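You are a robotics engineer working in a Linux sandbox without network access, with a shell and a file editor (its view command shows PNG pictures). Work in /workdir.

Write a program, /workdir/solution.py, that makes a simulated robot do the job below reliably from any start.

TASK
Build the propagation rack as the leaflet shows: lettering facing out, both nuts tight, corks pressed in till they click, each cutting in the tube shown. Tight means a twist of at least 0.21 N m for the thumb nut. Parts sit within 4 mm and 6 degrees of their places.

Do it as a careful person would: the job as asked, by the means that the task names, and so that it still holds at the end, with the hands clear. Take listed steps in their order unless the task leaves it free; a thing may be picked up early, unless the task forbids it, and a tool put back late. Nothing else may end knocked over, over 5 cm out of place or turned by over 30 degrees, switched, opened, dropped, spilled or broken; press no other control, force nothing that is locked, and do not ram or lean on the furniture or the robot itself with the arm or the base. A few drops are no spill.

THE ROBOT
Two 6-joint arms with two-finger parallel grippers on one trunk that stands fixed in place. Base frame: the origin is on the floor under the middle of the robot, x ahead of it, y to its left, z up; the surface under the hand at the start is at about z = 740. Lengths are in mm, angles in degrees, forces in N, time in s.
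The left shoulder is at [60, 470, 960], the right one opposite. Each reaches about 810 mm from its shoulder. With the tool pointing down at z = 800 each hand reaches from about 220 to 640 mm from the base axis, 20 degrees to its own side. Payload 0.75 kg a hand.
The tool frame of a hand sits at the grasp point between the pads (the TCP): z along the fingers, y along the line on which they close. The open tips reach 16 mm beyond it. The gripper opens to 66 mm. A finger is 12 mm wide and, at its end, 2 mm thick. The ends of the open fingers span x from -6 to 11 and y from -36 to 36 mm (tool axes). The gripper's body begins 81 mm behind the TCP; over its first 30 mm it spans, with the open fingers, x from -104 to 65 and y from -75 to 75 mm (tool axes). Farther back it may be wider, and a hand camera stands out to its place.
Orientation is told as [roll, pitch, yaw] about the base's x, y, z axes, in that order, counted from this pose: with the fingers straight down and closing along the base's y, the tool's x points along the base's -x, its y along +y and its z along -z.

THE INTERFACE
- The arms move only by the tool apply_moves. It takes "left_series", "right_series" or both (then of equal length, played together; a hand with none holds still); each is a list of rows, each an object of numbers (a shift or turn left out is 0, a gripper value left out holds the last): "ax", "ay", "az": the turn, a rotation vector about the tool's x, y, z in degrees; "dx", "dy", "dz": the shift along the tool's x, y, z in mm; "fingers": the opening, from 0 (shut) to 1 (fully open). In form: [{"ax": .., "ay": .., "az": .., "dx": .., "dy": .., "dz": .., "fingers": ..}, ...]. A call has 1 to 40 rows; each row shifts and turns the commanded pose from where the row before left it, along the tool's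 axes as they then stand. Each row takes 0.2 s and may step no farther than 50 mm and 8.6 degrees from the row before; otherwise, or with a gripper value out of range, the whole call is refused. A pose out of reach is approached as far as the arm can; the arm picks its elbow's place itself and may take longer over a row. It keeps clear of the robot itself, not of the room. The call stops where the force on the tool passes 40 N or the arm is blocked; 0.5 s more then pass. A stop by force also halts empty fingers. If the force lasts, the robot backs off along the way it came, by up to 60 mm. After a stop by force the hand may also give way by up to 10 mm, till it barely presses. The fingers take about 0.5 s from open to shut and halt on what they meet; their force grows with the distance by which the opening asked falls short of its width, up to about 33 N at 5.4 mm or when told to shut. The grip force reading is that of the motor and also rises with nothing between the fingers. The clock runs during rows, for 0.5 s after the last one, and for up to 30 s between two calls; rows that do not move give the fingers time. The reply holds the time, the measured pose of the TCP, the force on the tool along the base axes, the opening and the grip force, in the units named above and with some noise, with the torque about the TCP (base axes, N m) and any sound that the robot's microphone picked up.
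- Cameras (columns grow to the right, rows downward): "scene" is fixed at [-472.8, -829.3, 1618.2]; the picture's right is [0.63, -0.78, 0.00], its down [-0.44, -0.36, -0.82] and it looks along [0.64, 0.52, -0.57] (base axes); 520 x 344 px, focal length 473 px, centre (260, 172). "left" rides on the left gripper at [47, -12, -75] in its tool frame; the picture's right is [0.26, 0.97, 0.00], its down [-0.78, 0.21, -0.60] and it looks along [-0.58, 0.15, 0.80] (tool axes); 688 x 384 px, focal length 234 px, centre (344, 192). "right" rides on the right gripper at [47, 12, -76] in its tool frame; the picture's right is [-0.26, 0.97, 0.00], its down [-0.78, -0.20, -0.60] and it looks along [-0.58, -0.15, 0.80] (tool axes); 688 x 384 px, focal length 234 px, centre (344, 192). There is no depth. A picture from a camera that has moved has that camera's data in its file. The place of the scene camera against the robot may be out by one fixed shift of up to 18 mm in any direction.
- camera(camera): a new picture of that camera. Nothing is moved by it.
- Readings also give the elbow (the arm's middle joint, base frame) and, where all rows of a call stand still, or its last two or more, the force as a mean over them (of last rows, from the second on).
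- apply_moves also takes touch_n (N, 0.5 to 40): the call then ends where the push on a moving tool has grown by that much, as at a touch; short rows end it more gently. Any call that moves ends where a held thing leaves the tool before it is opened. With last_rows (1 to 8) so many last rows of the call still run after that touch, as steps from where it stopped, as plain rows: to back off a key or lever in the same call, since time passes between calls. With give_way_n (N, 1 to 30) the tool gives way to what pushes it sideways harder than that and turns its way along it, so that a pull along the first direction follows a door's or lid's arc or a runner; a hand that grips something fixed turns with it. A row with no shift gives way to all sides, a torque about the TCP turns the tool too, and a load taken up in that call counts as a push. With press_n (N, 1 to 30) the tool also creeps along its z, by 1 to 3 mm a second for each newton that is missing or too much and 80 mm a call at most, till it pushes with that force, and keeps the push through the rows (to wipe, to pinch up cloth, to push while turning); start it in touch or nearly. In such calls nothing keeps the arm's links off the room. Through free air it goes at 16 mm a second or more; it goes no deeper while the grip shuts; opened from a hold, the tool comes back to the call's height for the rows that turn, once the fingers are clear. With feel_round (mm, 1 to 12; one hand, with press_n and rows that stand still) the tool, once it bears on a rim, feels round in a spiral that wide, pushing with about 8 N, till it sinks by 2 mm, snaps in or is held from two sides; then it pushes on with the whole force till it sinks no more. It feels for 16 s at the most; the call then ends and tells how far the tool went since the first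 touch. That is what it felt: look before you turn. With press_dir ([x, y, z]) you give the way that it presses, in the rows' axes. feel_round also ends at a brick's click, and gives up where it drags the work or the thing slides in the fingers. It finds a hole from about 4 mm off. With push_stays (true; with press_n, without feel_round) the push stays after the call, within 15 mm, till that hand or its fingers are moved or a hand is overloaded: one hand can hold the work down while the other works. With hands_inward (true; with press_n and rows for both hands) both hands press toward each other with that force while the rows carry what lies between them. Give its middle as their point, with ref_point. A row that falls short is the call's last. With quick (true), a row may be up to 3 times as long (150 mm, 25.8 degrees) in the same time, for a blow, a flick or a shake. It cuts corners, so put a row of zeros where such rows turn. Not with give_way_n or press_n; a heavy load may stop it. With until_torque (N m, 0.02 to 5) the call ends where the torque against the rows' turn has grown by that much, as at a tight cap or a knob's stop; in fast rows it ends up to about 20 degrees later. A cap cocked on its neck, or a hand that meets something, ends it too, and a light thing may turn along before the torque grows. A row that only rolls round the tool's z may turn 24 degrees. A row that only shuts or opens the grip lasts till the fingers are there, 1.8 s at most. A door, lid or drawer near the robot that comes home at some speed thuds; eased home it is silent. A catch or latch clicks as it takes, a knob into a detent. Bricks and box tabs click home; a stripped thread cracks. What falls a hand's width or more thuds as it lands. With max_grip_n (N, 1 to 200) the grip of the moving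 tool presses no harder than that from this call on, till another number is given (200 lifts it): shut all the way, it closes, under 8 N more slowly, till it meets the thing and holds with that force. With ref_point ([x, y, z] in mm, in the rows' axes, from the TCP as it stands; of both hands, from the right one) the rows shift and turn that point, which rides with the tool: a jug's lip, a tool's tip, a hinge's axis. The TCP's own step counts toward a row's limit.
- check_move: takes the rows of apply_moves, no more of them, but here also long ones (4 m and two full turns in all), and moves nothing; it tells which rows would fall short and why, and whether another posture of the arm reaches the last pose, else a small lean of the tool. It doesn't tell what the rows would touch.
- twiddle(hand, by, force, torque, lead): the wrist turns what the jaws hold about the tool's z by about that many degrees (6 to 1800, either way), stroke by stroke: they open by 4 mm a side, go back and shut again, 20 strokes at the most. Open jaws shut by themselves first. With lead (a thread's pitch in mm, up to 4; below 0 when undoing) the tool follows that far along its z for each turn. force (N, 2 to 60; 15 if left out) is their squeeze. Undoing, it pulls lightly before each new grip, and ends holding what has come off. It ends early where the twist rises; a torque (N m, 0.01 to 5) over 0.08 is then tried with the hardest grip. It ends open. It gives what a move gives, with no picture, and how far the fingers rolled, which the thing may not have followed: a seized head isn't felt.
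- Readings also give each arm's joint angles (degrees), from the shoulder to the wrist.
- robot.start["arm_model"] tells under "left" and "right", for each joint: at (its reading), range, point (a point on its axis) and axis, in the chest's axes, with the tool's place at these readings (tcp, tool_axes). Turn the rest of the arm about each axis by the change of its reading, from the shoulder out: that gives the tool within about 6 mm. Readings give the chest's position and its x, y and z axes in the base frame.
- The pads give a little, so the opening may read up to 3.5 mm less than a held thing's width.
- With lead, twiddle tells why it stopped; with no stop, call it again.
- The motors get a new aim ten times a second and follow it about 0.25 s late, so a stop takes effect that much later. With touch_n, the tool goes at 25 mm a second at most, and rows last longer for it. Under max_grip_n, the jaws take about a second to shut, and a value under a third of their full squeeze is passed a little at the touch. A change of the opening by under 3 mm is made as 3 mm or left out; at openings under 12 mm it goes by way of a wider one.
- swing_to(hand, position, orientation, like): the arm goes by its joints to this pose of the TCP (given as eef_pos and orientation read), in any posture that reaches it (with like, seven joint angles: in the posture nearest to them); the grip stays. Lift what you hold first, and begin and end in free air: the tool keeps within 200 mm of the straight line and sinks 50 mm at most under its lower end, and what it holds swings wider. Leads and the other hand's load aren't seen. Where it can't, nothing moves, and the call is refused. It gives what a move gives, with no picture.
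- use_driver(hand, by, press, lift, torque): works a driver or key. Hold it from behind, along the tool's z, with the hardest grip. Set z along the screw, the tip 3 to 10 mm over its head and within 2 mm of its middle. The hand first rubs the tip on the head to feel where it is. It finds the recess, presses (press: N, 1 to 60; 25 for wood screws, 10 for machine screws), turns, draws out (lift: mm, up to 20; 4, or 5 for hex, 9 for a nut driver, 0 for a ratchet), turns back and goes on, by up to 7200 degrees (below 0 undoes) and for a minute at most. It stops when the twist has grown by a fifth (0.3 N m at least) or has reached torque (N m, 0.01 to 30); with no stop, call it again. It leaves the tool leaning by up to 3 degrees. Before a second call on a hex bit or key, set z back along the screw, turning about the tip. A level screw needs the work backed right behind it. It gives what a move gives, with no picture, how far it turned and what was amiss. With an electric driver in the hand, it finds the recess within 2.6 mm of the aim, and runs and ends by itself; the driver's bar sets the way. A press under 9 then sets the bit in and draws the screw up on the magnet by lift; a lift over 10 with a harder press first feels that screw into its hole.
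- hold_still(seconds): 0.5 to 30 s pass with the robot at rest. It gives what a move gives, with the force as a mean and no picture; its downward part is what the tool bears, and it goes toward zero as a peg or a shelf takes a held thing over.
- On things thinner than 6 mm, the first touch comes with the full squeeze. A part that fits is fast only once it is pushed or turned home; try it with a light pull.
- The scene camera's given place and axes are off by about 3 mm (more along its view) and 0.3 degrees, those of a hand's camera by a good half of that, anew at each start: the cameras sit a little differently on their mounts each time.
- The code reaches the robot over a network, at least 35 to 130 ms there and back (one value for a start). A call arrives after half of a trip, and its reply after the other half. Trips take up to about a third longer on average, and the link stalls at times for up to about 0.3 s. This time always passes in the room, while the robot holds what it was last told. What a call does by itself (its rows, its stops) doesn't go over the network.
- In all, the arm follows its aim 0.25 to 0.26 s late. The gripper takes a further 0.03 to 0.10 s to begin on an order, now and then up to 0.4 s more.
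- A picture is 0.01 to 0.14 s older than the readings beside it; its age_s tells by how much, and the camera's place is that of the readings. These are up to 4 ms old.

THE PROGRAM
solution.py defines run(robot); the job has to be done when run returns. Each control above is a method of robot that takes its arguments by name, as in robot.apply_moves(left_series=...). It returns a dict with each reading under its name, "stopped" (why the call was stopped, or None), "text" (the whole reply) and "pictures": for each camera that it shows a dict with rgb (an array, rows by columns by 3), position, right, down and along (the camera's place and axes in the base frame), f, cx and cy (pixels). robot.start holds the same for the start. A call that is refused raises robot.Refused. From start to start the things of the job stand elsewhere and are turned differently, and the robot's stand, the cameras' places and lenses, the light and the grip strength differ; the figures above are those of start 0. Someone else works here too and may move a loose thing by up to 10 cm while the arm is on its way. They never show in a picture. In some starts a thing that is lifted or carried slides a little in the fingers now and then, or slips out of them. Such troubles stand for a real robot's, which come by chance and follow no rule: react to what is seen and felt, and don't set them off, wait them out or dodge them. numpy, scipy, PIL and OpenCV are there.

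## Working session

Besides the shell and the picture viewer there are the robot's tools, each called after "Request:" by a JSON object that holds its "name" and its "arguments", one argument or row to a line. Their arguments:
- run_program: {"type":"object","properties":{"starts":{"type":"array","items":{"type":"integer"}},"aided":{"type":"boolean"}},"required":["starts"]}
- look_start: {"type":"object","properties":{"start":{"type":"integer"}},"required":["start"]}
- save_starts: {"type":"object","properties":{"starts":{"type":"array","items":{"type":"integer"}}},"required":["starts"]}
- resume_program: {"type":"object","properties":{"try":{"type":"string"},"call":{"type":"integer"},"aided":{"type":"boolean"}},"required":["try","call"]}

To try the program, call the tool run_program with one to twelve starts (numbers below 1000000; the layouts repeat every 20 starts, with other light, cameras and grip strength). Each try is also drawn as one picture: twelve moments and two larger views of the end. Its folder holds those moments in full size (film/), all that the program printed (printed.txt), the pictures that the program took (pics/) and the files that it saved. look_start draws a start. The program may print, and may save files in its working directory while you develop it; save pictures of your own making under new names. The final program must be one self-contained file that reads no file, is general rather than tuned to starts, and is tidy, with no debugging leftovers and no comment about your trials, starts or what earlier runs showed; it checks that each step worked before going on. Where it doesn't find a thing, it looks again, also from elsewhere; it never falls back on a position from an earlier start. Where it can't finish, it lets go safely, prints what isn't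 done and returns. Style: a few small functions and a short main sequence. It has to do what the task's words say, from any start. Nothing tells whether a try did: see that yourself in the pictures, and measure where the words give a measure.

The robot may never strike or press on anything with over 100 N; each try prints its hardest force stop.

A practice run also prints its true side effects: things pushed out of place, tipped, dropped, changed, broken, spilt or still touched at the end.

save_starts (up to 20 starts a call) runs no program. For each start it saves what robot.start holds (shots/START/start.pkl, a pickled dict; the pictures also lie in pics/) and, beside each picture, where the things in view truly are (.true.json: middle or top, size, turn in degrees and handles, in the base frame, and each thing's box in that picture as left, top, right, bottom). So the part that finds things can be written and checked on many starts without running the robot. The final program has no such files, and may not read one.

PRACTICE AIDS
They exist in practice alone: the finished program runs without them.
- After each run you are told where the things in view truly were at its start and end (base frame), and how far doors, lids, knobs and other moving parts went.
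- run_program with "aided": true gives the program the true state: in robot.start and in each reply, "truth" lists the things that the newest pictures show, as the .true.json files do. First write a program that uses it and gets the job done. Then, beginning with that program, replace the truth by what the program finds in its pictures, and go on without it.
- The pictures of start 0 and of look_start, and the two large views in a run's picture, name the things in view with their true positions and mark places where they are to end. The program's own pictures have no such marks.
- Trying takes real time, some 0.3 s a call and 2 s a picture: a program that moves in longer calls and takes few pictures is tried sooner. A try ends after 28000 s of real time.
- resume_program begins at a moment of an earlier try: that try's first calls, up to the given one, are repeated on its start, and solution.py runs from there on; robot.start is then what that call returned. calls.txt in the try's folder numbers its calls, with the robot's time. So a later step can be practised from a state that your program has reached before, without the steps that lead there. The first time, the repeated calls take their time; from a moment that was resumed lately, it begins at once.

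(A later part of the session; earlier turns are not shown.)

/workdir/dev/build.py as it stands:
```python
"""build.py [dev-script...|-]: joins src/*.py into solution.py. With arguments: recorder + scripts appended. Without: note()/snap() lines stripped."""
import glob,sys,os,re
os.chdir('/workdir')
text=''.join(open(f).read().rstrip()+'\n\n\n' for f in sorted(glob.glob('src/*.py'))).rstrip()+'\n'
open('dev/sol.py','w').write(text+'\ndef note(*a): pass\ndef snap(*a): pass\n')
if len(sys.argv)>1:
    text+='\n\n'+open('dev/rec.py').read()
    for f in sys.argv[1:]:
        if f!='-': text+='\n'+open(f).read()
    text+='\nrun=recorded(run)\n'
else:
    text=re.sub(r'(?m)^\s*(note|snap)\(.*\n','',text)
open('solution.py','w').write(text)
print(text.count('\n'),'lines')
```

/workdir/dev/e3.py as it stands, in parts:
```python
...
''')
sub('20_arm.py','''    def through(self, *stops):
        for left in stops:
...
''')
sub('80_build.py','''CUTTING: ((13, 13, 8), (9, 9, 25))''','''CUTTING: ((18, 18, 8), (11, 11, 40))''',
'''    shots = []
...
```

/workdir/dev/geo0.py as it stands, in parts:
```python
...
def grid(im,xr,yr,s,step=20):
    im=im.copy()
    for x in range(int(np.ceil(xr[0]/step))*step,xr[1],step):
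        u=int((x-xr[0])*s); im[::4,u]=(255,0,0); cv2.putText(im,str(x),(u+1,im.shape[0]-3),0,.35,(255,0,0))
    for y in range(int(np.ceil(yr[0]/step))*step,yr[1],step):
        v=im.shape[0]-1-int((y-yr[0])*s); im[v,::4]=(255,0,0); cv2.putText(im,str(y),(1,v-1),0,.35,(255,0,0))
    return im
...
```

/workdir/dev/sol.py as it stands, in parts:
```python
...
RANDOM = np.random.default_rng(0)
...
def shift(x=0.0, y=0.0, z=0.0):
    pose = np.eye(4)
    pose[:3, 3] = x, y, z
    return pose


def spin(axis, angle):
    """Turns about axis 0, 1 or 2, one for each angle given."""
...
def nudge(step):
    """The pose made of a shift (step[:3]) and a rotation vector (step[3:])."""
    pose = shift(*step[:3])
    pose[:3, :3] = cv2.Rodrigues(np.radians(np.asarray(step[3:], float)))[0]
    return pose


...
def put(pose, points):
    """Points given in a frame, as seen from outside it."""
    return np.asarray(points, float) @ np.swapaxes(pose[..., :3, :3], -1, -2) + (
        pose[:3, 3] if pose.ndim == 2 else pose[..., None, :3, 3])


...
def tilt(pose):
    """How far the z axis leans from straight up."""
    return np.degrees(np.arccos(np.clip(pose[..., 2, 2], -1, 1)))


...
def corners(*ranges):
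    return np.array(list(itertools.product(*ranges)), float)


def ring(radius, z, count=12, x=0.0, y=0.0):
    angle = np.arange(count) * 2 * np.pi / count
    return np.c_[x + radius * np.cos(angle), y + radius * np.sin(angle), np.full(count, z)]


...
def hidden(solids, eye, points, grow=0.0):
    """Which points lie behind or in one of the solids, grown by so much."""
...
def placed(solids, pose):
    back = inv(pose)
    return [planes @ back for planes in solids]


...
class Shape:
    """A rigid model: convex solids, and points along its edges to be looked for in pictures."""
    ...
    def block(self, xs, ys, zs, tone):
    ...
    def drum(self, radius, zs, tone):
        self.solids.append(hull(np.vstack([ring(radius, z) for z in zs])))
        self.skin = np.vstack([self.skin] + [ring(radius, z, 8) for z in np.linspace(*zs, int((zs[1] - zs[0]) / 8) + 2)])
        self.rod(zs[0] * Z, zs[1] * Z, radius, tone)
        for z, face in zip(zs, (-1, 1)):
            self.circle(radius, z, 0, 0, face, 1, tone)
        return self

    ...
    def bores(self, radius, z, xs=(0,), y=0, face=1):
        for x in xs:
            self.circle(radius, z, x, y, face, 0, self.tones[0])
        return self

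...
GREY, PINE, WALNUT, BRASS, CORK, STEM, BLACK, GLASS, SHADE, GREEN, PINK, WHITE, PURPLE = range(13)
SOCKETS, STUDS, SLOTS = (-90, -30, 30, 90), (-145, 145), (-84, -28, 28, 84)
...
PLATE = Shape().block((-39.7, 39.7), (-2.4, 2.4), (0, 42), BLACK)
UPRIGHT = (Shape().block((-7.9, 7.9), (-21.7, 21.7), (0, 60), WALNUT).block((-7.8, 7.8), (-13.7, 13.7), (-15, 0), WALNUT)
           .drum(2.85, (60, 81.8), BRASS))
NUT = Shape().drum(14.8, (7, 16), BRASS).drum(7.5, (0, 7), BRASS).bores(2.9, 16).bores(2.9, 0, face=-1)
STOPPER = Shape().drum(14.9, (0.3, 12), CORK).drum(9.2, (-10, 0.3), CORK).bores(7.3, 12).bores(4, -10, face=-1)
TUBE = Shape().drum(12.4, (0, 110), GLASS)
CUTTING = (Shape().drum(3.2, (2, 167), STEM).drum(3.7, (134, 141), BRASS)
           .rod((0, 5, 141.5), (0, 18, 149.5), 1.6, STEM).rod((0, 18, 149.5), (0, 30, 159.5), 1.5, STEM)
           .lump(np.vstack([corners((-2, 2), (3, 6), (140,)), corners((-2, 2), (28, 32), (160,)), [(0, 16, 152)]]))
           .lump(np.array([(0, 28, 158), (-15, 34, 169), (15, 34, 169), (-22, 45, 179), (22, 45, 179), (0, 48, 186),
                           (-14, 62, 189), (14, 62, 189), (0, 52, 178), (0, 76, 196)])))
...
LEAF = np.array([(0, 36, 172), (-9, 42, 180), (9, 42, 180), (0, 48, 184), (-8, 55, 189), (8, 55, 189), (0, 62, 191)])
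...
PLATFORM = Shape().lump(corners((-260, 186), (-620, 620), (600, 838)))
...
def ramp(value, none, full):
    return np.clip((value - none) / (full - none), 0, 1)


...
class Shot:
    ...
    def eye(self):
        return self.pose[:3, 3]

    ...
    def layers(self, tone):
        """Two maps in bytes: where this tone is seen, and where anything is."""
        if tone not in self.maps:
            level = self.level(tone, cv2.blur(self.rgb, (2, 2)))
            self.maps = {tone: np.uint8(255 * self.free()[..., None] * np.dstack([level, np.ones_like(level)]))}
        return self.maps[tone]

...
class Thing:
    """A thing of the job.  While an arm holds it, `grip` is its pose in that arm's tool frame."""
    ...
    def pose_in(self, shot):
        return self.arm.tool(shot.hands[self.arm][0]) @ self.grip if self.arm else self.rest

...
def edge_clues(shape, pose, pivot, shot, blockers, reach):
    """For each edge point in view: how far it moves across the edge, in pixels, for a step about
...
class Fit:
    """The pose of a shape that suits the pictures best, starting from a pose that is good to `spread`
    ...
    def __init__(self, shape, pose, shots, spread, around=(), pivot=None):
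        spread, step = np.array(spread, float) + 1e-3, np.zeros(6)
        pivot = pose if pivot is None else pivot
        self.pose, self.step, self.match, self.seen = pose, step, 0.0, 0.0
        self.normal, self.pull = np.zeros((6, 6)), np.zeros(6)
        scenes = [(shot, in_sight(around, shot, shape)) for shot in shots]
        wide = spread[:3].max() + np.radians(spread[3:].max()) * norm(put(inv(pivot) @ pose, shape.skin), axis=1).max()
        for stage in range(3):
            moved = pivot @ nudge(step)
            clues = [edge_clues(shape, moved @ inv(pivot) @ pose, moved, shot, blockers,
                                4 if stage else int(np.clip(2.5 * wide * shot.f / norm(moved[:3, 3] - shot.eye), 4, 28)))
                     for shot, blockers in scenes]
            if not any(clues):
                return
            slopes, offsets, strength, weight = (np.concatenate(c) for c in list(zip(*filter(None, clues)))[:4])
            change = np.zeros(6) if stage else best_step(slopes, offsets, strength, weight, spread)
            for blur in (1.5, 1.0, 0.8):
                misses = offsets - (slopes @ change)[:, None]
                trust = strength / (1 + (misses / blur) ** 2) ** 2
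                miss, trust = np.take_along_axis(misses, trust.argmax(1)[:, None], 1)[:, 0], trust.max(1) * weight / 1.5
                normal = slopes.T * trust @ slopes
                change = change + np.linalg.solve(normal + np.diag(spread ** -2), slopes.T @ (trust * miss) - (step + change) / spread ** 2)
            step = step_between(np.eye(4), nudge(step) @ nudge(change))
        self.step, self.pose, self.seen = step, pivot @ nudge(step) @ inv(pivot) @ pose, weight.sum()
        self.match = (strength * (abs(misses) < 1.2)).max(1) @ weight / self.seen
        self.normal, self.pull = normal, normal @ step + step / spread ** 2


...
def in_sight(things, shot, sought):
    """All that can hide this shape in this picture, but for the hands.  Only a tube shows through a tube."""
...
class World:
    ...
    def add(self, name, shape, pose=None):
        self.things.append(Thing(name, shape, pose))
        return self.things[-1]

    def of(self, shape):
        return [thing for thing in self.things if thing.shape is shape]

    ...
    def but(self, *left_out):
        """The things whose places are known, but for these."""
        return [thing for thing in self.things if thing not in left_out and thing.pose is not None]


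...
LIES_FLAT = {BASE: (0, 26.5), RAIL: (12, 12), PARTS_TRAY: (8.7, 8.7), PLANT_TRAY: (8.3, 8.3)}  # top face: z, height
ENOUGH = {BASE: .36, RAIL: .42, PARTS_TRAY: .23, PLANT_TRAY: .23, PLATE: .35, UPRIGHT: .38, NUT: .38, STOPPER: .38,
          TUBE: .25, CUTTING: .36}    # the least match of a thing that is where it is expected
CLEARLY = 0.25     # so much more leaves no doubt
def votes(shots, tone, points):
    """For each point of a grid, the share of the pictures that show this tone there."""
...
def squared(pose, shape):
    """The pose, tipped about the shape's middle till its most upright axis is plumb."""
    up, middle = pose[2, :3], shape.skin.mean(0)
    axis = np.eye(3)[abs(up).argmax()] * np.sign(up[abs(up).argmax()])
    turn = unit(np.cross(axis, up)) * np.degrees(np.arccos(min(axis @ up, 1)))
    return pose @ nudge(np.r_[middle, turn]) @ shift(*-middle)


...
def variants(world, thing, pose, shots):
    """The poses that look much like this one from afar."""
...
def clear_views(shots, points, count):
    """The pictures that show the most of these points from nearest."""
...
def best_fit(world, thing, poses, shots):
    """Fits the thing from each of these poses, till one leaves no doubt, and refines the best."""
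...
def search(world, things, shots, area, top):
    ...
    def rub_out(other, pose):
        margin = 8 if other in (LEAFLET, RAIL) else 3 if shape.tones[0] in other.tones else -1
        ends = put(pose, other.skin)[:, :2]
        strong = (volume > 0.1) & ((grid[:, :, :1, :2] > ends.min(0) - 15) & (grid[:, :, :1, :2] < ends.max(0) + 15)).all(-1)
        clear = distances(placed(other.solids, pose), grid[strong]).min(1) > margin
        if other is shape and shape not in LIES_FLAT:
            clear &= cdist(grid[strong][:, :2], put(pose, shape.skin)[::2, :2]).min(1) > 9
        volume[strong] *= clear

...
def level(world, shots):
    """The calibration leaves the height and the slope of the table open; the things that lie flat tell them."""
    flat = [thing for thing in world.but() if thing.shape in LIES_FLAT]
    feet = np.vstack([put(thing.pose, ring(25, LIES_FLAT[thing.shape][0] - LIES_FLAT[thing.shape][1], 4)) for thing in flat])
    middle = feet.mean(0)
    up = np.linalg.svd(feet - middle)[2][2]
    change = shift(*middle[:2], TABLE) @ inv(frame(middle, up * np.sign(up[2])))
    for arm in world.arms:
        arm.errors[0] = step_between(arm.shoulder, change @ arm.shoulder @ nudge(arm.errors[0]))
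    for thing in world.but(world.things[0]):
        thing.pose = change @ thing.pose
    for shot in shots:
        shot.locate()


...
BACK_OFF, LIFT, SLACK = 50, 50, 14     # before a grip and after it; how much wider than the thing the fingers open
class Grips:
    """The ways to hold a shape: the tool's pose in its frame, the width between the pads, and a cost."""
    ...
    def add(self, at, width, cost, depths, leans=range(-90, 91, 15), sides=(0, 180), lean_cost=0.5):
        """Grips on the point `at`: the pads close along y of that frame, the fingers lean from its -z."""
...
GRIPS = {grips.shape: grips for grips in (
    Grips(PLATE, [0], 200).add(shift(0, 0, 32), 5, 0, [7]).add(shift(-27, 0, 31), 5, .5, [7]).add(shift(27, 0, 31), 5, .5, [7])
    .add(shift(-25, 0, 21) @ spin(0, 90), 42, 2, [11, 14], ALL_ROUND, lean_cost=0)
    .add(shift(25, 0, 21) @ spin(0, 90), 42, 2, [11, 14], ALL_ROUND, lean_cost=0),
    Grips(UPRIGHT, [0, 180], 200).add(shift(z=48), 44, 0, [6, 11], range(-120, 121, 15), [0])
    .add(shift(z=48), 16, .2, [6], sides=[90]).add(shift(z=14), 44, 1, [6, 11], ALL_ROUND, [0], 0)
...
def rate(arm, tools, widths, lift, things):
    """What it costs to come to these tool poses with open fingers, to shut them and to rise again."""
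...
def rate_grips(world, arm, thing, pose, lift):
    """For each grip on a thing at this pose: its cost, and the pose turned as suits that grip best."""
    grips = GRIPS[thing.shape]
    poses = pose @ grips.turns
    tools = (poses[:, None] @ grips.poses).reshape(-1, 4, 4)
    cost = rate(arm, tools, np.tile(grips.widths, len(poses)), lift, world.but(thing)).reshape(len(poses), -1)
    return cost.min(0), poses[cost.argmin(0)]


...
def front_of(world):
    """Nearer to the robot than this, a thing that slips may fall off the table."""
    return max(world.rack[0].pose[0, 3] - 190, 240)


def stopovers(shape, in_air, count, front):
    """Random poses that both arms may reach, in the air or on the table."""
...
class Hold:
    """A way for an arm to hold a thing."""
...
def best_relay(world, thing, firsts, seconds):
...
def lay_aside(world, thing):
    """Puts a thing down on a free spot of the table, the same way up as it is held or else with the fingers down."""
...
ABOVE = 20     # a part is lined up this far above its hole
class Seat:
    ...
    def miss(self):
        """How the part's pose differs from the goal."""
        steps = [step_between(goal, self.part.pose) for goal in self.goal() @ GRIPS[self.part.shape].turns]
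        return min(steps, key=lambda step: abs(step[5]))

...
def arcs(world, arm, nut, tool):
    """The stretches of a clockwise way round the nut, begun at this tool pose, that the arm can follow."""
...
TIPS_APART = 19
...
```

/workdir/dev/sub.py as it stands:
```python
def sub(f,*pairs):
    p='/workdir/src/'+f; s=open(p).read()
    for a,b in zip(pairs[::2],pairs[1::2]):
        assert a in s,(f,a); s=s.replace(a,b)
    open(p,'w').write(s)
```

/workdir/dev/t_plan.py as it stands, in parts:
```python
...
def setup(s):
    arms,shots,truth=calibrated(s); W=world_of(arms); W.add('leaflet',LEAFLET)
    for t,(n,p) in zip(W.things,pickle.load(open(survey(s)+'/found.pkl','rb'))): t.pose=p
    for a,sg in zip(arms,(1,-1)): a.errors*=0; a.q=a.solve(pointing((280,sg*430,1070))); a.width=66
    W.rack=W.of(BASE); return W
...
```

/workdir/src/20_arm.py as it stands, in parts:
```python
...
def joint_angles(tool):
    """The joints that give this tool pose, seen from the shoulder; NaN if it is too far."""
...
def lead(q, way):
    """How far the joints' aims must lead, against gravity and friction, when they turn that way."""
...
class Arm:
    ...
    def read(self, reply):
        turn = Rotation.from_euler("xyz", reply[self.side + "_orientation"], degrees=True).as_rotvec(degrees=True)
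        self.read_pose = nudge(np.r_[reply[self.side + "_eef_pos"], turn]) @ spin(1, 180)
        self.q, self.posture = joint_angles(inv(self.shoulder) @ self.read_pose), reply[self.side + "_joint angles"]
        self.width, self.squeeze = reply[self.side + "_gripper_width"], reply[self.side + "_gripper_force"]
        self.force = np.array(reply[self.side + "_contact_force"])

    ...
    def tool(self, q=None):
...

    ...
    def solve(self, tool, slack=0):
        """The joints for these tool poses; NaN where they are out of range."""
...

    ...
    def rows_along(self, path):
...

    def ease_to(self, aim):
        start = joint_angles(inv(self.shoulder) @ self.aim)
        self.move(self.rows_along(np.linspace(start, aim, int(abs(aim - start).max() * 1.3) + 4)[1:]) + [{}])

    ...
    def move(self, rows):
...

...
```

```bash
cd /workdir; cp -r src keep/src_041pre; cat > /tmp/wrap.py <<'E'
import ast,glob,io,tokenize,re
def wrap_file(f):
    src=open(f).read(); tree=ast.dump(ast.parse(src))
    for _ in range(60):
        lines=src.split('\n')
        long=[i for i,l in enumerate(lines) if len(l)>120 and not re.match(r'\s*(note|snap)\(',l) and (f,l) not in SKIP]
        if not long: break
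        i=long[0]; l=lines[i]
        toks=list(tokenize.generate_tokens(io.StringIO(src).readline)); stack=[]; c=[]; prev=None
        for t in toks:
            if t.start[0]==i+1 and stack and prev is not None and prev.end[0]==i+1 and t.type!=tokenize.COMMENT and t.string not in ')]}' :
                kind=0 if t.string in('for','if','and','or') else 1 if prev.string==',' else 2 if (t.string in('+','-','*','@','/','&','|') and l[t.start[1]-1]==' ' and l[t.end[1]]==' ') else None
                ind=stack[-1]
                if kind is not None and t.start[1]<=120 and ind+len(l)-t.start[1]<=120 and t.start[1]-ind>8: c.append((len(stack),kind,abs(t.start[1]-80),t.start[1],ind))
            if t.type==tokenize.OP and t.string in '([{': stack.append(t.end[1])
            if t.type==tokenize.OP and t.string in ')]}': stack.pop()
            prev=t
        if not c or '#' in l and len(l.split('#')[0].rstrip())<=120: SKIP.add((f,l)); print('BY HAND',f,l); continue
        *_,col,ind=min(c); lines[i]=l[:col].rstrip()+'\n'+' '*ind+l[col:]; print(lines[i]); src='\n'.join(lines)
    assert ast.dump(ast.parse(src))==tree; open(f,'w').write(src)
SKIP=set()
for f in sorted(glob.glob('src/*.py')): wrap_file(f)
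E
python3 /tmp/wrap.py
```

```text
        self.skin = np.vstack([self.skin,
                               corners(*[np.linspace(*r, int((r[1] - r[0]) / 12) + 2) for r in (xs, ys, zs)])])
        self.skin = np.vstack([self.skin]
                              + [ring(radius, z, 8) for z in np.linspace(*zs, int((zs[1] - zs[0]) / 8) + 2)])
RAIL = Shape().block((-164.8, 164.8), (-21.9, 21.9), (0.9, 11.9), WALNUT).bores(13.6, 12,
                                                                                SOCKETS).bores(3.85, 12, STUDS)
UPRIGHT = (Shape().block((-7.9, 7.9), (-21.7, 21.7), (0, 60), WALNUT).block((-7.8, 7.8),
                                                                            (-13.7, 13.7), (-15, 0), WALNUT)
                path = start + np.outer((share + (1 - np.cos(np.pi * share)) / 2) / 2,
                                        goal + lead(goal, goal - before) - start)
        path = self.solve(np.array([self.tool() @ nudge(step * share) for share in np.linspace(0, 1, count + 1)[1:]]),
                          7)
            self.move(self.rows_along([q + lead(q, (q - before) * count) for before, q in zip([self.q, *path], path)])
                      + [{}])
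    PURPLE: lambda r, y,
         l: ramp(r - .5 * y, .05, .14) * ramp(r, 0, .06) * ramp(y, .3, .15) * ramp(l + 2 * y, -.3, -.55)}
                                4 if stage else int(np.clip(2.5 * wide * shot.f / norm(moved[:3, 3] - shot.eye),
                                                            4, 28)))
                change = change + np.linalg.solve(normal + np.diag(spread ** -2),
                                                  slopes.T @ (trust * miss) - (step + change) / spread ** 2)
    clues = [edge_clues(thing.shape, thing.pose_in(shot), shift(), shot,
                        in_sight(world.but(thing), shot, thing.shape), 3)
    found = sum((strength * (abs(offsets) < 1.2)).max(1) @ weight
                for _, offsets, strength, weight, *_ in filter(None, clues))
BY HAND src/45_world.py         self.things, self.rack = [Thing("platform", PLATFORM, shift())], []     # the rack: the base and all that is on it
        and distances(thing.shape.solids,
                      put(inv(thing.pose), points)).min() > 1 for solid in placed(thing.shape.solids, thing.pose)]
        tally += cv2.remap(shot.layers(tone), u / depth, v / depth,
                           cv2.INTER_LINEAR) * np.minimum(250 / depth, 1)[..., None] ** 2
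        found = smooth[tuple(np.moveaxis(cells.clip(0, np.array(smooth.shape) - 1),
                                         -1, 0))] * (flat | (cells[..., 2] >= 0))
        change[..., :3, :3] = Rotation.from_rotvec(turns.reshape(-1, 3),
                                                   degrees=True).as_matrix().reshape(turns.shape + (3,))
        poses = np.vstack([way @ shift(z=z) @ spin(2, np.arange(0, 360, 6))
                           for way in (pose, flipped(85)) for z in range(-60, 61, 3)])
        return [way @ shift(z=z) for way in (pose, flipped(24), squared(pose, shape), squared(flipped(24), shape))
                for z in (0, -6, 6)]
        fit = Fit(thing.shape, pose, clear_views(shots, put(pose, thing.shape.skin[::3]), 7),
                  spread, world.but(thing), pivot)
BY HAND src/50_find.py         if thing.shape in (NUT, STOPPER):       # one that is taken the wrong way up fits best where it is sunk into the ground
        strong = (volume > 0.1) & ((grid[:, :, :1, :2] > ends.min(0) - 15)
                                   & (grid[:, :, :1, :2] < ends.max(0) + 15)).all(-1)
    while len(fits) < len(things) + 3 and sum(fit.margin > CLEARLY
                                              for fit in fits) < len(things) and volume.max() > 0.2:
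ROUND_TRIP = [(300, 330, 985, 0, 0, 0), (400, 400, 985, -90, 10, 0),
              (420, 330, 1000, 0, 22, -15), (400, 220, 985, -80, 15, 10),
              (330, -20, 985, -30, 12, 15), (420, 80, 1000, -10, 25, 0),
              (310, 130, 985, 0, 8, -12), (380, 60, 985, 75, 12, 0),
    feet = np.vstack([put(thing.pose, ring(25, LIES_FLAT[thing.shape][0] - LIES_FLAT[thing.shape][1], 4))
                      for thing in flat])
           PLANT_TRAY: {TUBE: [shift(x, -60, 9) for x in SLOTS],
                        CUTTING: [shift(x, 18, 7.3) @ spin(0, -3) for x in SLOTS]}}
BY HAND src/56_all.py LEAVES = {"green cutting": GREEN, "pink cutting": PINK, "white cutting": WHITE, "purple cutting": PURPLE}    # from left to right
             if shot.inside(shot.pixels(put(pose, band)), 30).all()
             and not hidden(shot.blockers, shot.eye, put(pose, band)).any()]
            thing.colours = {name: votes(shots, tone, put(thing.pose, LEAF)[None]).mean()
                             for name, tone in LEAVES.items()}
    fit = best_fit(world, thing, variants(world, thing, thing.last, shots)
                   if thing.shape is CUTTING else [thing.last], shots)
        doubtful = [thing.pose for thing in found if thing.margin < CLEARLY * 0.6
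                    or thing.shape is CUTTING and tilt(thing.pose) > 20]
    Grips(PLATE, [0], 200).add(shift(0, 0, 32), 5, 0, [7]).add(shift(-27, 0, 31),
                                                               5, .5, [7]).add(shift(27, 0, 31), 5, .5, [7])
    Grips(TUBE, ROUND, 20).add(shift(z=101), 25, 0, [9], sides=[0]).add(shift(z=55),
                                                                        25, 1, [5], range(-120, 121, 15), [0], 0),
                cost[some] += np.where(gap > least,
                                       weight * (1 / np.maximum(gap, 1) if way else ramp(gap, 1, -1)), np.inf)
BY HAND src/60_plan.py         poses = poses @ spin(0, np.degrees(np.arccos(RANDOM.uniform(-1, 1, count)))) @ spin(2, RANDOM.uniform(0, 360, count))
        costs += [crowding([carried(hold.tool @ back, hand_balls(hold.width + SLACK)) for hold in pair])
                  for pair in pairs]
    picks, poses = RANDOM.choice(np.flatnonzero(np.isfinite(costs)),
                                 count), stopovers(thing.shape, in_air, count, front_of(world))
                hold.arm.body(hold.arm.solve(poses[i] @ hold.tool @ back), hold.width + SLACK, load=False)
                                                                    for hold in pairs[picks[i]]]))):
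        sides = [[hold for hold in holds if hold and hold.arm is arm]
                 for arm, holds in ((giver, firsts), (taker, seconds))]
        other = best_relay(world, thing, firsts, [Hold(arm, *grip) for arm in world.arms
                                                  if any(hold and hold.arm is arm.other for hold in lasts)
        shifts, turns = {NUT: ((6, 6, 10), (10, 10, 180)), CUTTING: ((18, 18, 8), (11, 11, 40)),
                         TUBE: ((4, 4, 4), (5, 5, 180)),
        found += [(arm, tools) for arm in arms
                  for tools in arcs(world, arm, nut, head @ spin(1, 180 - lean) @ shift(-1, 0, -11))]
        tools, height = shift(*nut.pose[:3, 3] - expected) @ tools, put(inv(seat.hosts[0].pose),
                                                                        nut.pose[:3, 3])[2] - 72
    costs = [rate(arm, tools, np.full(len(tips), TIPS_APART - SLACK), ABOVE, world.but(cork))
             + tilt(tips @ spin(0, 180)) / 15
    uprights, nuts, tubes, corks = [sorted(world.of(shape), key=lambda part: -part.pose[1, 3])
                                    for shape in (UPRIGHT, NUT, TUBE, STOPPER)]
            + [Seat(cutting, base, [cork], (0, 0, -106), [118, 7])
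               for cutting, cork in zip(world.of(CUTTING)[::way], corks)])
        print("Stopped, as %s. Not done: %s." % (trouble, ", ".join(seat.part.name for seat in to_do)
                                                 if to_do else "all steps"))
```

```bash
cd /workdir; cp keep/src_041pre/*.py src/; sed -n 18,48p src/15_shapes.py; sed -n 88,115p src/15_shapes.py; sed -n 1,24p src/30_calib.py; grep -n "X, Y, Z\|\bY\b" src/*.py
```

```text
        step = (end - start) / count
        self.edge(start + np.outer(np.arange(count) + 0.5, step), step, normal, other, tone)

    def block(self, xs, ys, zs, tone):
        self.solids.append(hull(corners(xs, ys, zs)))
        self.skin = np.vstack([self.skin, corners(*[np.linspace(*r, int((r[1] - r[0]) / 12) + 2) for r in (xs, ys, zs)])])
        limits, axes = np.array([xs, ys, zs], float), np.eye(3)
        for axis, a, b in itertools.product(range(3), (0, 1), (0, 1)):
            i, j = (axis + 1) % 3, (axis + 2) % 3
            ends = limits[i, a] * axes[i] + limits[j, b] * axes[j] + np.outer(limits[axis], axes[axis])
            self.line(*ends, (2 * a - 1) * axes[i], (2 * b - 1) * axes[j], tone)
        return self

    def circle(self, radius, z, x, y, face, side, tone):
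        count = int(radius * 0.8 + 10.13)
        out = ring(1, 0, count)
        self.edge(ring(radius, z, count, x, y), np.cross(Z, out) * radius * 2 * np.pi / count,
                  face * Z, out * side, tone)

    def rod(self, start, end, radius, tone):
        """The two sides of something round, which shift with the viewpoint."""
        self.rods.append((frame(start, np.subtract(end, start)), norm(np.subtract(end, start)), radius, tone))
        return self

    def drum(self, radius, zs, tone):
        self.solids.append(hull(np.vstack([ring(radius, z) for z in zs])))
        self.skin = np.vstack([self.skin] + [ring(radius, z, 8) for z in np.linspace(*zs, int((zs[1] - zs[0]) / 8) + 2)])
        self.rod(zs[0] * Z, zs[1] * Z, radius, tone)
        for z, face in zip(zs, (-1, 1)):
            self.circle(radius, z, 0, 0, face, 1, tone)
        return self

GREY, PINE, WALNUT, BRASS, CORK, STEM, BLACK, GLASS, SHADE, GREEN, PINK, WHITE, PURPLE = range(13)
SOCKETS, STUDS, SLOTS = (-90, -30, 30, 90), (-145, 145), (-84, -28, 28, 84)

# The base's origin is in its top face, with x along it and y toward its back; the trays stand alike.
BASE = (Shape().block((-170, 170), (-50, 50), (-25.5, 0), GREY).bores(13.2, 0, SOCKETS, 12)
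        .recess(16.7, 28.6, 0, STUDS, 12).recess(81.4, 6, 0, y=-36))
RAIL = Shape().block((-164.8, 164.8), (-21.9, 21.9), (0.9, 11.9), WALNUT).bores(13.6, 12, SOCKETS).bores(3.85, 12, STUDS)
PLATE = Shape().block((-39.7, 39.7), (-2.4, 2.4), (0, 42), BLACK)
UPRIGHT = (Shape().block((-7.9, 7.9), (-21.7, 21.7), (0, 60), WALNUT).block((-7.8, 7.8), (-13.7, 13.7), (-15, 0), WALNUT)
           .drum(2.85, (60, 81.8), BRASS))
NUT = Shape().drum(14.8, (7, 16), BRASS).drum(7.5, (0, 7), BRASS).bores(2.9, 16).bores(2.9, 0, face=-1)
STOPPER = Shape().drum(14.9, (0.3, 12), CORK).drum(9.2, (-10, 0.3), CORK).bores(7.3, 12).bores(4, -10, face=-1)
TUBE = Shape().drum(12.4, (0, 110), GLASS)
CUTTING = (Shape().drum(3.2, (2, 167), STEM).drum(3.7, (134, 141), BRASS)
           .rod((0, 5, 141.5), (0, 18, 149.5), 1.6, STEM).rod((0, 18, 149.5), (0, 30, 159.5), 1.5, STEM)
           .lump(np.vstack([corners((-2, 2), (3, 6), (140,)), corners((-2, 2), (28, 32), (160,)), [(0, 16, 152)]]))
           .lump(np.array([(0, 28, 158), (-15, 34, 169), (15, 34, 169), (-22, 45, 179), (22, 45, 179), (0, 48, 186),
                           (-14, 62, 189), (14, 62, 189), (0, 52, 178), (0, 76, 196)])))
STALK = np.linspace((0, 9, 143.3), (0, 28, 157.3), 6)     # of the leaf, which stands off toward y
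LEAF = np.array([(0, 36, 172), (-9, 42, 180), (9, 42, 180), (0, 48, 184), (-8, 55, 189), (8, 55, 189), (0, 62, 191)])
PARTS_TRAY = (Shape().block((-110, 110), (-110, 110), (0, 8.7), PINE).block((-100, 100), (55, 105), (8.7, 24.7), PINE)
              .block((-50, 50), (-90, -70), (8.7, 21.7), PINE))
PLANT_TRAY = (Shape().block((-115, 115), (-100, 100), (0, 8.3), PINE).block((-110, 110), (-80, -40), (8.3, 43.3), PINE)
              .block((-110, 110), (8, 32), (8.3, 63.3), PINE).bores(13.5, 43.3, SLOTS, -60).bores(4.5, 63.3, SLOTS, 20))
LEAFLET = Shape().lump(corners((-225, 225), (0, 330), (-4, 1)))     # x along its foot, z out of its face
PLATFORM = Shape().lump(corners((-260, 186), (-620, 620), (600, 838)))
FAR_SIDE = Shape().lump(corners((660, 1100), (-900, 900), (600, 840)))     # of the table, where other things may lie
# ---------------------------------------------------------------- pictures and calibration

def ramp(value, none, full):
    return np.clip((value - none) / (full - none), 0, 1)


# How well a colour suits each material, from its redness, yellowness and lightness (all logarithms).
TONES = {
    GREY: lambda r, y, l: ramp(abs(r) + abs(y), .2, .1) * ramp(l, -.9, -.5),
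    PINE: lambda r, y, l: ramp(r + y, .06, .14) * ramp(r - .45 * y, .1, .06) * ramp(r, 0, .03) * ramp(y, 1.1, .8),
    WALNUT: lambda r, y, l: ramp(r - .3 * y, .1, .16) * ramp(l, -.25, -.45) * ramp(y, .03, .12) * ramp(y, 1.3, 1),
    BRASS: lambda r, y, l: ramp(y - 2 * r, .1, .45) * ramp(r, .05, .13),
    CORK: lambda r, y, l: ramp(r - .22 * y + .11 * l, .06, .1) * ramp(y - .6 * r, -.02, .03) * ramp(l - r, -1.4, -1.1),
    STEM: lambda r, y, l: ramp(r - .07 * y, 0, -.07) * ramp(y, .15, .35),
    BLACK: lambda r, y, l: ramp(l, -.55, -.85) * ramp(abs(r) + abs(y), .8, .5),
    GLASS: lambda r, y, l: ramp(r, .15, .05) * ramp(l, -1.4, -.9),
    SHADE: lambda r, y, l: ramp(l, -.25, -.5) * ramp(abs(r) + abs(y), .3, .15),
    GREEN: lambda r, y, l: ramp(r - .3 * y, -.02, -.08) * ramp(y, .8, .6) * ramp(y, 0, .06) * ramp(l, -.3, -.6),
    PINK: lambda r, y, l: ramp(r, .08, .16) * ramp(y - .5 * r, .04, -.02) * ramp(y, -.2, -.1) * ramp(l, -.75, -.45),
    WHITE: lambda r, y, l: ramp(abs(r) + abs(y), .25, .12) * ramp(l, -.7, -.4),
    PURPLE: lambda r, y, l: ramp(r - .5 * y, .05, .14) * ramp(r, 0, .06) * ramp(y, .3, .15) * ramp(l + 2 * y, -.3, -.55)}


class Shot:
src/00_head.py:19:X, Y, Z = np.eye(3)
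```

```bash
cd /workdir/dev; cat > /tmp/e2.py <<'E'
from sub import sub
sub('00_head.py', "X, Y, Z = np.eye(3)", "X, Z = np.eye(3)[[0, 2]]")
sub('15_shapes.py',
"""        self.skin = np.vstack([self.skin, corners(*[np.linspace(*r, int((r[1] - r[0]) / 12) + 2) for r in (xs, ys, zs)])])
""", """        grid = [np.linspace(low, high, int((high - low) / 12) + 2) for low, high in (xs, ys, zs)]
        self.skin = np.vstack([self.skin, corners(*grid)])
""",
"""        self.skin = np.vstack([self.skin] + [ring(radius, z, 8) for z in np.linspace(*zs, int((zs[1] - zs[0]) / 8) + 2)])
""", """        levels = np.linspace(*zs, int((zs[1] - zs[0]) / 8) + 2)
        self.skin = np.vstack([self.skin] + [ring(radius, z, 8) for z in levels])
""",
"""RAIL = Shape().block((-164.8, 164.8), (-21.9, 21.9), (0.9, 11.9), WALNUT).bores(13.6, 12, SOCKETS).bores(3.85, 12, STUDS)
""", """RAIL = (Shape().block((-164.8, 164.8), (-21.9, 21.9), (0.9, 11.9), WALNUT)
        .bores(13.6, 12, SOCKETS).bores(3.85, 12, STUDS))
""",
"""(0, 60), WALNUT).block((-7.8, 7.8), (-13.7, 13.7), (-15, 0), WALNUT)
           .drum(""", """(0, 60), WALNUT)
           .block((-7.8, 7.8), (-13.7, 13.7), (-15, 0), WALNUT).drum(""")
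sub('20_arm.py',
"""            start = joint_angles(inv(self.shoulder) @ self.aim)
            for count""", """            start, end = joint_angles(inv(self.shoulder) @ self.aim), goal + lead(goal, goal - before)
            for count""",
"""/ 2) / 2, goal + lead(goal, goal - before) - start)""", """/ 2) / 2, end - start)""",
"""        path = self.solve(np.array([self.tool() @ nudge(step * share) for share in np.linspace(0, 1, count + 1)[1:]]), 7)
""", """        tools = self.tool() @ np.array([nudge(step * share) for share in np.linspace(0, 1, count + 1)[1:]])
        path = self.solve(tools, 7)
""",
"""            self.move(self.rows_along([q + lead(q, (q - before) * count) for before, q in zip([self.q, *path], path)]) + [{}])
""", """            aims = [q + lead(q, (q - before) * count) for before, q in zip([self.q, *path], path)]
            self.move(self.rows_along(aims) + [{}])
""")
sub('30_calib.py', """    PURPLE: lambda r, y, l: ramp(r - .5 * y, .05, .14) * ramp(r, 0, .06) * ramp(y, .3, .15) * ramp(l + 2 * y, -.3, -.55)}
""", """    PURPLE: lambda r, y, l: (ramp(r - .5 * y, .05, .14) * ramp(r, 0, .06) * ramp(y, .3, .15)
                             * ramp(l + 2 * y, -.3, -.55))}
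""")
sub('40_fit.py',
"""            clues = [edge_clues(shape, moved @ inv(pivot) @ pose, moved, shot, blockers,
                                4 if stage else int(np.clip(2.5 * wide * shot.f / norm(moved[:3, 3] - shot.eye), 4, 28)))
""", """            reach = 0 if stage else 2.5 * wide
            clues = [edge_clues(shape, moved @ inv(pivot) @ pose, moved, shot, blockers,
                                int(np.clip(reach * shot.f / norm(moved[:3, 3] - shot.eye), 4, 28)))
""",
"""                normal = slopes.T * trust @ slopes
                change = change + np.linalg.solve(normal + np.diag(spread ** -2), slopes.T @ (trust * miss) - (step + change) / spread ** 2)
""", """                normal, pull = slopes.T * trust @ slopes, slopes.T @ (trust * miss) - (step + change) / spread ** 2
                change = change + np.linalg.solve(normal + np.diag(spread ** -2), pull)
""",
"""    clues = [edge_clues(thing.shape, thing.pose_in(shot), shift(), shot, in_sight(world.but(thing), shot, thing.shape), 3)
             for shot in shots]
    found = sum((strength * (abs(offsets) < 1.2)).max(1) @ weight for _, offsets, strength, weight, *_ in filter(None, clues))
    return found / (sum(clue[3].sum() for clue in filter(None, clues)) + 1) - ENOUGH[thing.shape]
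""", """    found, sought = 0, 1
    for shot in shots:
        blockers = in_sight(world.but(thing), shot, thing.shape)
        if clues := edge_clues(thing.shape, thing.pose_in(shot), shift(), shot, blockers, 3):
            offsets, strength, weight = clues[1:4]
            found, sought = found + (strength * (abs(offsets) < 1.2)).max(1) @ weight, sought + weight.sum()
    return found / sought - ENOUGH[thing.shape]
""")
sub('45_world.py',
"""        self.things, self.rack = [Thing("platform", PLATFORM, shift())], []     # the rack: the base and all that is on it
""", """        self.things = [Thing("platform", PLATFORM, shift())]
        self.rack = []     # the base and all that is on it
""",
""".min() > 1 for solid in placed(thing.shape.solids, thing.pose)]
""", """.min() > 1
        for solid in placed(thing.shape.solids, thing.pose)]
""")
sub('50_find.py',
"""        tally += cv2.remap(shot.layers(tone), u / depth, v / depth, cv2.INTER_LINEAR) * np.minimum(250 / depth, 1)[..., None] ** 2
""", """        nearness = np.minimum(250 / depth, 1)[..., None] ** 2
        tally += cv2.remap(shot.layers(tone), u / depth, v / depth, cv2.INTER_LINEAR) * nearness
""",
"""        found = smooth[tuple(np.moveaxis(cells.clip(0, np.array(smooth.shape) - 1), -1, 0))] * (flat | (cells[..., 2] >= 0))
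""", """        found = smooth[tuple(np.moveaxis(cells.clip(0, np.array(smooth.shape) - 1), -1, 0))]
        found *= flat | (cells[..., 2] >= 0)
""",
"""        change[..., :3, :3] = Rotation.from_rotvec(turns.reshape(-1, 3), degrees=True).as_matrix().reshape(turns.shape + (3,))
""", """        matrices = Rotation.from_rotvec(turns.reshape(-1, 3), degrees=True).as_matrix()
        change[..., :3, :3] = matrices.reshape(turns.shape + (3,))
""",
"""spin(2, np.arange(0, 360, 6)) for way in (pose, flipped(85)) for z in range(-60, 61, 3)])
""", """spin(2, np.arange(0, 360, 6))
                           for way in (pose, flipped(85)) for z in range(-60, 61, 3)])
""",
"""        return [way @ shift(z=z) for way in (pose, flipped(24), squared(pose, shape), squared(flipped(24), shape)) for z in (0, -6, 6)]
""", """        ways = pose, flipped(24), squared(pose, shape), squared(flipped(24), shape)
        return [way @ shift(z=z) for way in ways for z in (0, -6, 6)]
""",
"""        fit = Fit(thing.shape, pose, clear_views(shots, put(pose, thing.shape.skin[::3]), 7), spread, world.but(thing), pivot)
        if thing.shape in (NUT, STOPPER):       # one that is taken the wrong way up fits best where it is sunk into the ground
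""", """        views = clear_views(shots, put(pose, thing.shape.skin[::3]), 7)
        fit = Fit(thing.shape, pose, views, spread, world.but(thing), pivot)
        if thing.shape in (NUT, STOPPER):     # taken the wrong way up, it fits best where it is sunk into the ground
""",
"""        ends = put(pose, other.skin)[:, :2]
        strong = (volume > 0.1) & ((grid[:, :, :1, :2] > ends.min(0) - 15) & (grid[:, :, :1, :2] < ends.max(0) + 15)).all(-1)
""", """        ends, floor = put(pose, other.skin)[:, :2], grid[:, :, :1, :2]
        strong = (volume > 0.1) & ((floor > ends.min(0) - 15) & (floor < ends.max(0) + 15)).all(-1)
""",
"""    while len(fits) < len(things) + 3 and sum(fit.margin > CLEARLY for fit in fits) < len(things) and volume.max() > 0.2:
""", """    for _ in range(len(things) + 3):
        if sum(fit.margin > CLEARLY for fit in fits) >= len(things) or volume.max() <= 0.2:
            break
""")
sub('55_survey.py',
"""ROUND_TRIP = [(300, 330, 985, 0, 0, 0), (400, 400, 985, -90, 10, 0), (420, 330, 1000, 0, 22, -15), (400, 220, 985, -80, 15, 10),
              (500, 280, 1020, -160, 5, 0), (440, 100, 1020, -170, 0, -15), (380, 60, 1000, -80, 25, 0),
              (330, -20, 985, -30, 12, 15), (420, 80, 1000, -10, 25, 0), (310, 130, 985, 0, 8, -12), (380, 60, 985, 75, 12, 0),
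              (400, 200, 985, 70, 8, 15)]     # x, y, z, yaw, lean and roll of the left hand; the right one mirrors them
""", """# x, y, z, yaw, lean and roll of the left hand; the right one mirrors them.
ROUND_TRIP = [(300, 330, 985, 0, 0, 0), (400, 400, 985, -90, 10, 0), (420, 330, 1000, 0, 22, -15),
              (400, 220, 985, -80, 15, 10), (500, 280, 1020, -160, 5, 0), (440, 100, 1020, -170, 0, -15),
              (380, 60, 1000, -80, 25, 0), (330, -20, 985, -30, 12, 15), (420, 80, 1000, -10, 25, 0),
              (310, 130, 985, 0, 8, -12), (380, 60, 985, 75, 12, 0), (400, 200, 985, 70, 8, 15)]
""",
"""    flat = [thing for thing in world.but() if thing.shape in LIES_FLAT]
    feet = np.vstack([put(thing.pose, ring(25, LIES_FLAT[thing.shape][0] - LIES_FLAT[thing.shape][1], 4)) for thing in flat])
""", """    flat = [(thing.pose, *LIES_FLAT[thing.shape]) for thing in world.but() if thing.shape in LIES_FLAT]
    feet = np.vstack([put(pose, ring(25, top - height, 4)) for pose, top, height in flat])
""")
sub('56_all.py',
""" for x in SLOTS], CUTTING: [shift""", """ for x in SLOTS],
                        CUTTING: [shift""",
"""LEAVES = {"green cutting": GREEN, "pink cutting": PINK, "white cutting": WHITE, "purple cutting": PURPLE}    # from left to right
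""", """# The cuttings, from left to right as the leaflet shows them.
LEAVES = {"green cutting": GREEN, "pink cutting": PINK, "white cutting": WHITE, "purple cutting": PURPLE}
""",
""".all() and not hidden(shot.blockers""", """.all()
             and not hidden(shot.blockers""",
"""            thing.colours = {name: votes(shots, tone, put(thing.pose, LEAF)[None]).mean() for name, tone in LEAVES.items()}
""", """            leaf = put(thing.pose, LEAF)[None]
            thing.colours = {name: votes(shots, tone, leaf).mean() for name, tone in LEAVES.items()}
""",
"""    fit = best_fit(world, thing, variants(world, thing, thing.last, shots) if thing.shape is CUTTING else [thing.last], shots)
""", """    poses = variants(world, thing, thing.last, shots) if thing.shape is CUTTING else [thing.last]
    fit = best_fit(world, thing, poses, shots)
""",
"""        doubtful = [thing.pose for thing in found if thing.margin""", """        doubtful = [thing.pose for thing in found
                    if thing.margin""")
sub('60_plan.py',
"""    Grips(PLATE, [0], 200).add(shift(0, 0, 32), 5, 0, [7]).add(shift(-27""", """    Grips(PLATE, [0], 200).add(shift(0, 0, 32), 5, 0, [7])
    .add(shift(-27""",
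"""sides=[0]).add(shift(z=55)""", """sides=[0])
    .add(shift(z=55)""",
"""                cost[some] += np.where(gap > least, weight * (1 / np.maximum(gap, 1) if way else ramp(gap, 1, -1)), np.inf)
""", """                tightness = 1 / np.maximum(gap, 1) if way else ramp(gap, 1, -1)
                cost[some] += np.where(gap > least, weight * tightness, np.inf)
""",
"""        poses = poses @ spin(0, np.degrees(np.arccos(RANDOM.uniform(-1, 1, count)))) @ spin(2, RANDOM.uniform(0, 360, count))
""", """        leans = np.degrees(np.arccos(RANDOM.uniform(-1, 1, count)))
        poses = poses @ spin(0, leans) @ spin(2, RANDOM.uniform(0, 360, count))
""",
"""for hold in pair]) for pair in pairs]
""", """for hold in pair])
                  for pair in pairs]
""",
"""    picks, poses = RANDOM.choice(np.flatnonzero(np.isfinite(costs)), count), stopovers(thing.shape, in_air, count, front_of(world))
""", """    picks = RANDOM.choice(np.flatnonzero(np.isfinite(costs)), count)
    poses = stopovers(thing.shape, in_air, count, front_of(world))
""",
"""hold.width + SLACK, load=False) for hold in pairs[picks[i]]]))):
""", """hold.width + SLACK, load=False)
                for hold in pairs[picks[i]]]))):
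""",
""" if hold and hold.arm is arm] for arm, holds in""", """ if hold and hold.arm is arm]
                 for arm, holds in""",
"""        grips = GRIPS[thing.shape]
        other = best_relay(world, thing, firsts, [Hold(arm, *grip) for arm in world.arms if any(hold and hold.arm is arm.other for hold in lasts)
                                                  for grip in zip(grips.poses, grips.widths, grips.costs)])
""", """        grips = GRIPS[thing.shape]
        helpers = [arm for arm in world.arms if any(hold and hold.arm is arm.other for hold in lasts)]
        other = best_relay(world, thing, firsts, [Hold(arm, *grip) for arm in helpers
                                                  for grip in zip(grips.poses, grips.widths, grips.costs)])
""")
sub('80_build.py',
"""        shifts, turns = {NUT: ((6, 6, 10), (10, 10, 180)), CUTTING: ((18, 18, 8), (11, 11, 40)), TUBE: ((4, 4, 4), (5, 5, 180)),
                         STOPPER: ((4, 4, 4), (8, 8, 180))}.get(self.part.shape, ((3.5, 3.5, 3.5), (5, 5, 5)))
        return self.part.pose is not None and (abs(self.miss()) < shifts + turns).all()
""", """        limits = {NUT: (6, 6, 10, 10, 10, 180), CUTTING: (18, 18, 8, 11, 11, 40), TUBE: (4, 4, 4, 5, 5, 180),
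                  STOPPER: (4, 4, 4, 8, 8, 180)}.get(self.part.shape, (3.5, 3.5, 3.5, 5, 5, 5))
        return self.part.pose is not None and (abs(self.miss()) < limits).all()
""")
sub('85_nuts.py',
"""        found += [(arm, tools) for arm in arms for tools in arcs(world, arm, nut, head @ spin(1, 180 - lean) @ shift(-1, 0, -11))]
""", """        tool = head @ spin(1, 180 - lean) @ shift(-1, 0, -11)
        found += [(arm, tools) for arm in arms for tools in arcs(world, arm, nut, tool)]
""",
"""        tools, height = shift(*nut.pose[:3, 3] - expected) @ tools, put(inv(seat.hosts[0].pose), nut.pose[:3, 3])[2] - 72
""", """        tools = shift(*nut.pose[:3, 3] - expected) @ tools
        height = put(inv(seat.hosts[0].pose), nut.pose[:3, 3])[2] - 72
""")
sub('86_corks.py',
"""    costs = [rate(arm, tools, np.full(len(tips), TIPS_APART - SLACK), ABOVE, world.but(cork)) + tilt(tips @ spin(0, 180)) / 15
             for arm in world.arms]
""", """    widths, leans = np.full(len(tips), TIPS_APART - SLACK), tilt(tips @ spin(0, 180))
    costs = [rate(arm, tools, widths, ABOVE, world.but(cork)) + leans / 15 for arm in world.arms]
""")
sub('90_main.py',
"""key=lambda part: -part.pose[1, 3]) for shape in (UPRIGHT, NUT, TUBE, STOPPER)]
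""", """key=lambda part: -part.pose[1, 3])
                                    for shape in (UPRIGHT, NUT, TUBE, STOPPER)]
""",
"""(0, 0, -106), [118, 7]) for cutting, cork in""", """(0, 0, -106), [118, 7])
               for cutting, cork in""",
"""        print("Stopped, as %s. Not done: %s." % (trouble, ", ".join(seat.part.name for seat in to_do) if to_do else "all steps"))
""", """        left = ", ".join(seat.part.name for seat in to_do) if to_do else "all steps"
        print("Stopped, as %s. Not done: %s." % (trouble, left))
""")
E
PYTHONPATH=.:$PYTHONPATH python3 /tmp/e2.py; cd ..; python3 dev/build.py; awk 'length>120' solution.py; python3 dev/t_unused.py; grep -n "\bY\b" dev/*.py | grep -v sol.py | head; grep -n "clue" src/*.py dev/rec.py | grep -v "^src/40"; export OMP_NUM_THREADS=1 OPENBLAS_NUM_THREADS=1; cd dev; time python3 t_plan.py 1 2 4 8 11 13 14
```

```text
2072 lines
unused run
long edge_clues 40
long route 33
long guess 35
long search 33
['snap", "click"))', 'keep = meet & (abs(misses(values))', 'keep], rays[keep]']
dev/geo0.py:22:    X,Y=np.meshgrid(np.arange(*xr,1/s),np.arange(*yr,1/s)[::-1])
dev/geo0.py:23:    P=(np.array(o)+X[...,None]*np.array(ax)+Y[...,None]*np.array(ay)-d['p'])@d['R']
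dev/plot.py:4:    X=lambda v:(v-xl[0])/(xl[1]-xl[0])*(W-40)+35; Y=lambda v:H-20-(v-yl[0])/(yl[1]-yl[0])*(H-35)
dev/plot.py:6:    for v in np.linspace(*yl,9): cv2.line(im,(35,int(Y(v))),(W-5,int(Y(v))),(220,220,220)); cv2.putText(im,'%.2g'%v,(1,int(Y(v))+4),0,.35,(0,0,0))
dev/plot.py:10:        if np.isfinite(a+b): cv2.circle(im,(int(X(np.clip(a,*xl))),int(Y(np.clip(b,*yl)))),1,tuple(int(v) for v in k),-1)
dev/rec.py:35:        p=t.pose_in(shot); c=edge_clues(t.shape,p,p,shot,in_sight([o for o in things if o is not t],shot,t.shape),3)
1 18 arc:r112/0 green:r^l7
2 15 arc:l112/20 green:r7
4 19 uprig2:l^r5 nut:l_r5 arc:r152/12 pink :r^l6 purpl:r^l6
8 19 pink :r^l6 white:r^l7 purpl:r^l6
11 19 plate:l^r6 arc:l128/12 nut:l_r5 purpl:r^l6 green2:r^l5
13 20 uprig:l^r6 arc:r116/12 white:r^l7
14 18 nut:l_r5 arc:r124/12 cork:l6 (skip) (skip) (skip) GREEN CUTTING!
real	2m12.831s
user	2m10.964s
sys	0m0.950s
```

```bash
cd /workdir/dev; export OMP_NUM_THREADS=1 OPENBLAS_NUM_THREADS=1; cat > t_aside.py <<'E'
from t_plan import *
import t_plan; t_plan.LOG=[]
W=setup(4); res={}
def fake(world,thing,pose):
    ok=np.isfinite(thing.arm.solve(np.array([shift(z=30)@pose@inv(thing.grip),pose@inv(thing.grip)]))).all()
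    res.setdefault(thing.name,[]).append('%s%.0f'%('' if ok else 'X',tilt(pose)))
sol.put_down=fake
for shape,g in GRIPS.items():
    t=W.of(shape)[0]; rest=t.rest
    for k in RANDOM.choice(len(g.poses),8):
        a=W.arms[k%2]; old=a.q
        for _ in range(300):
            q=a.solve(shift(380,0,950)@spin(2,RANDOM.uniform(0,360))@(np.eye(4) if shape is TUBE else spin(0,RANDOM.uniform(0,180)))@g.poses[k])
            if np.isfinite(q).all(): break
        else: continue
        a.q=q; t.arm,t.grip,t.width,a.held=a,inv(g.poses[k]),g.widths[k],t
        sol.lay_aside(W,t); t.arm=a.held=None; a.q=old; t.rest=rest
for k,v in res.items(): print(k,*v)
E
python3 t_aside.py; cd ..; python3 dev/build.py -; cp -r src keep/src_041
```

```text
plate 90 90 90 15 90 75 15 36
upright 105 180 75 90 45 90 75 136
rail 30 50 13 20 20 40 30 0
nut 30 90 60 20 70 70 50 60
cork 152 90 45 180 180 75 38 75
tube 0 0 120 105 90 0 0
green cutting 135 90 90 73 39 164 45 44
2176 lines
```

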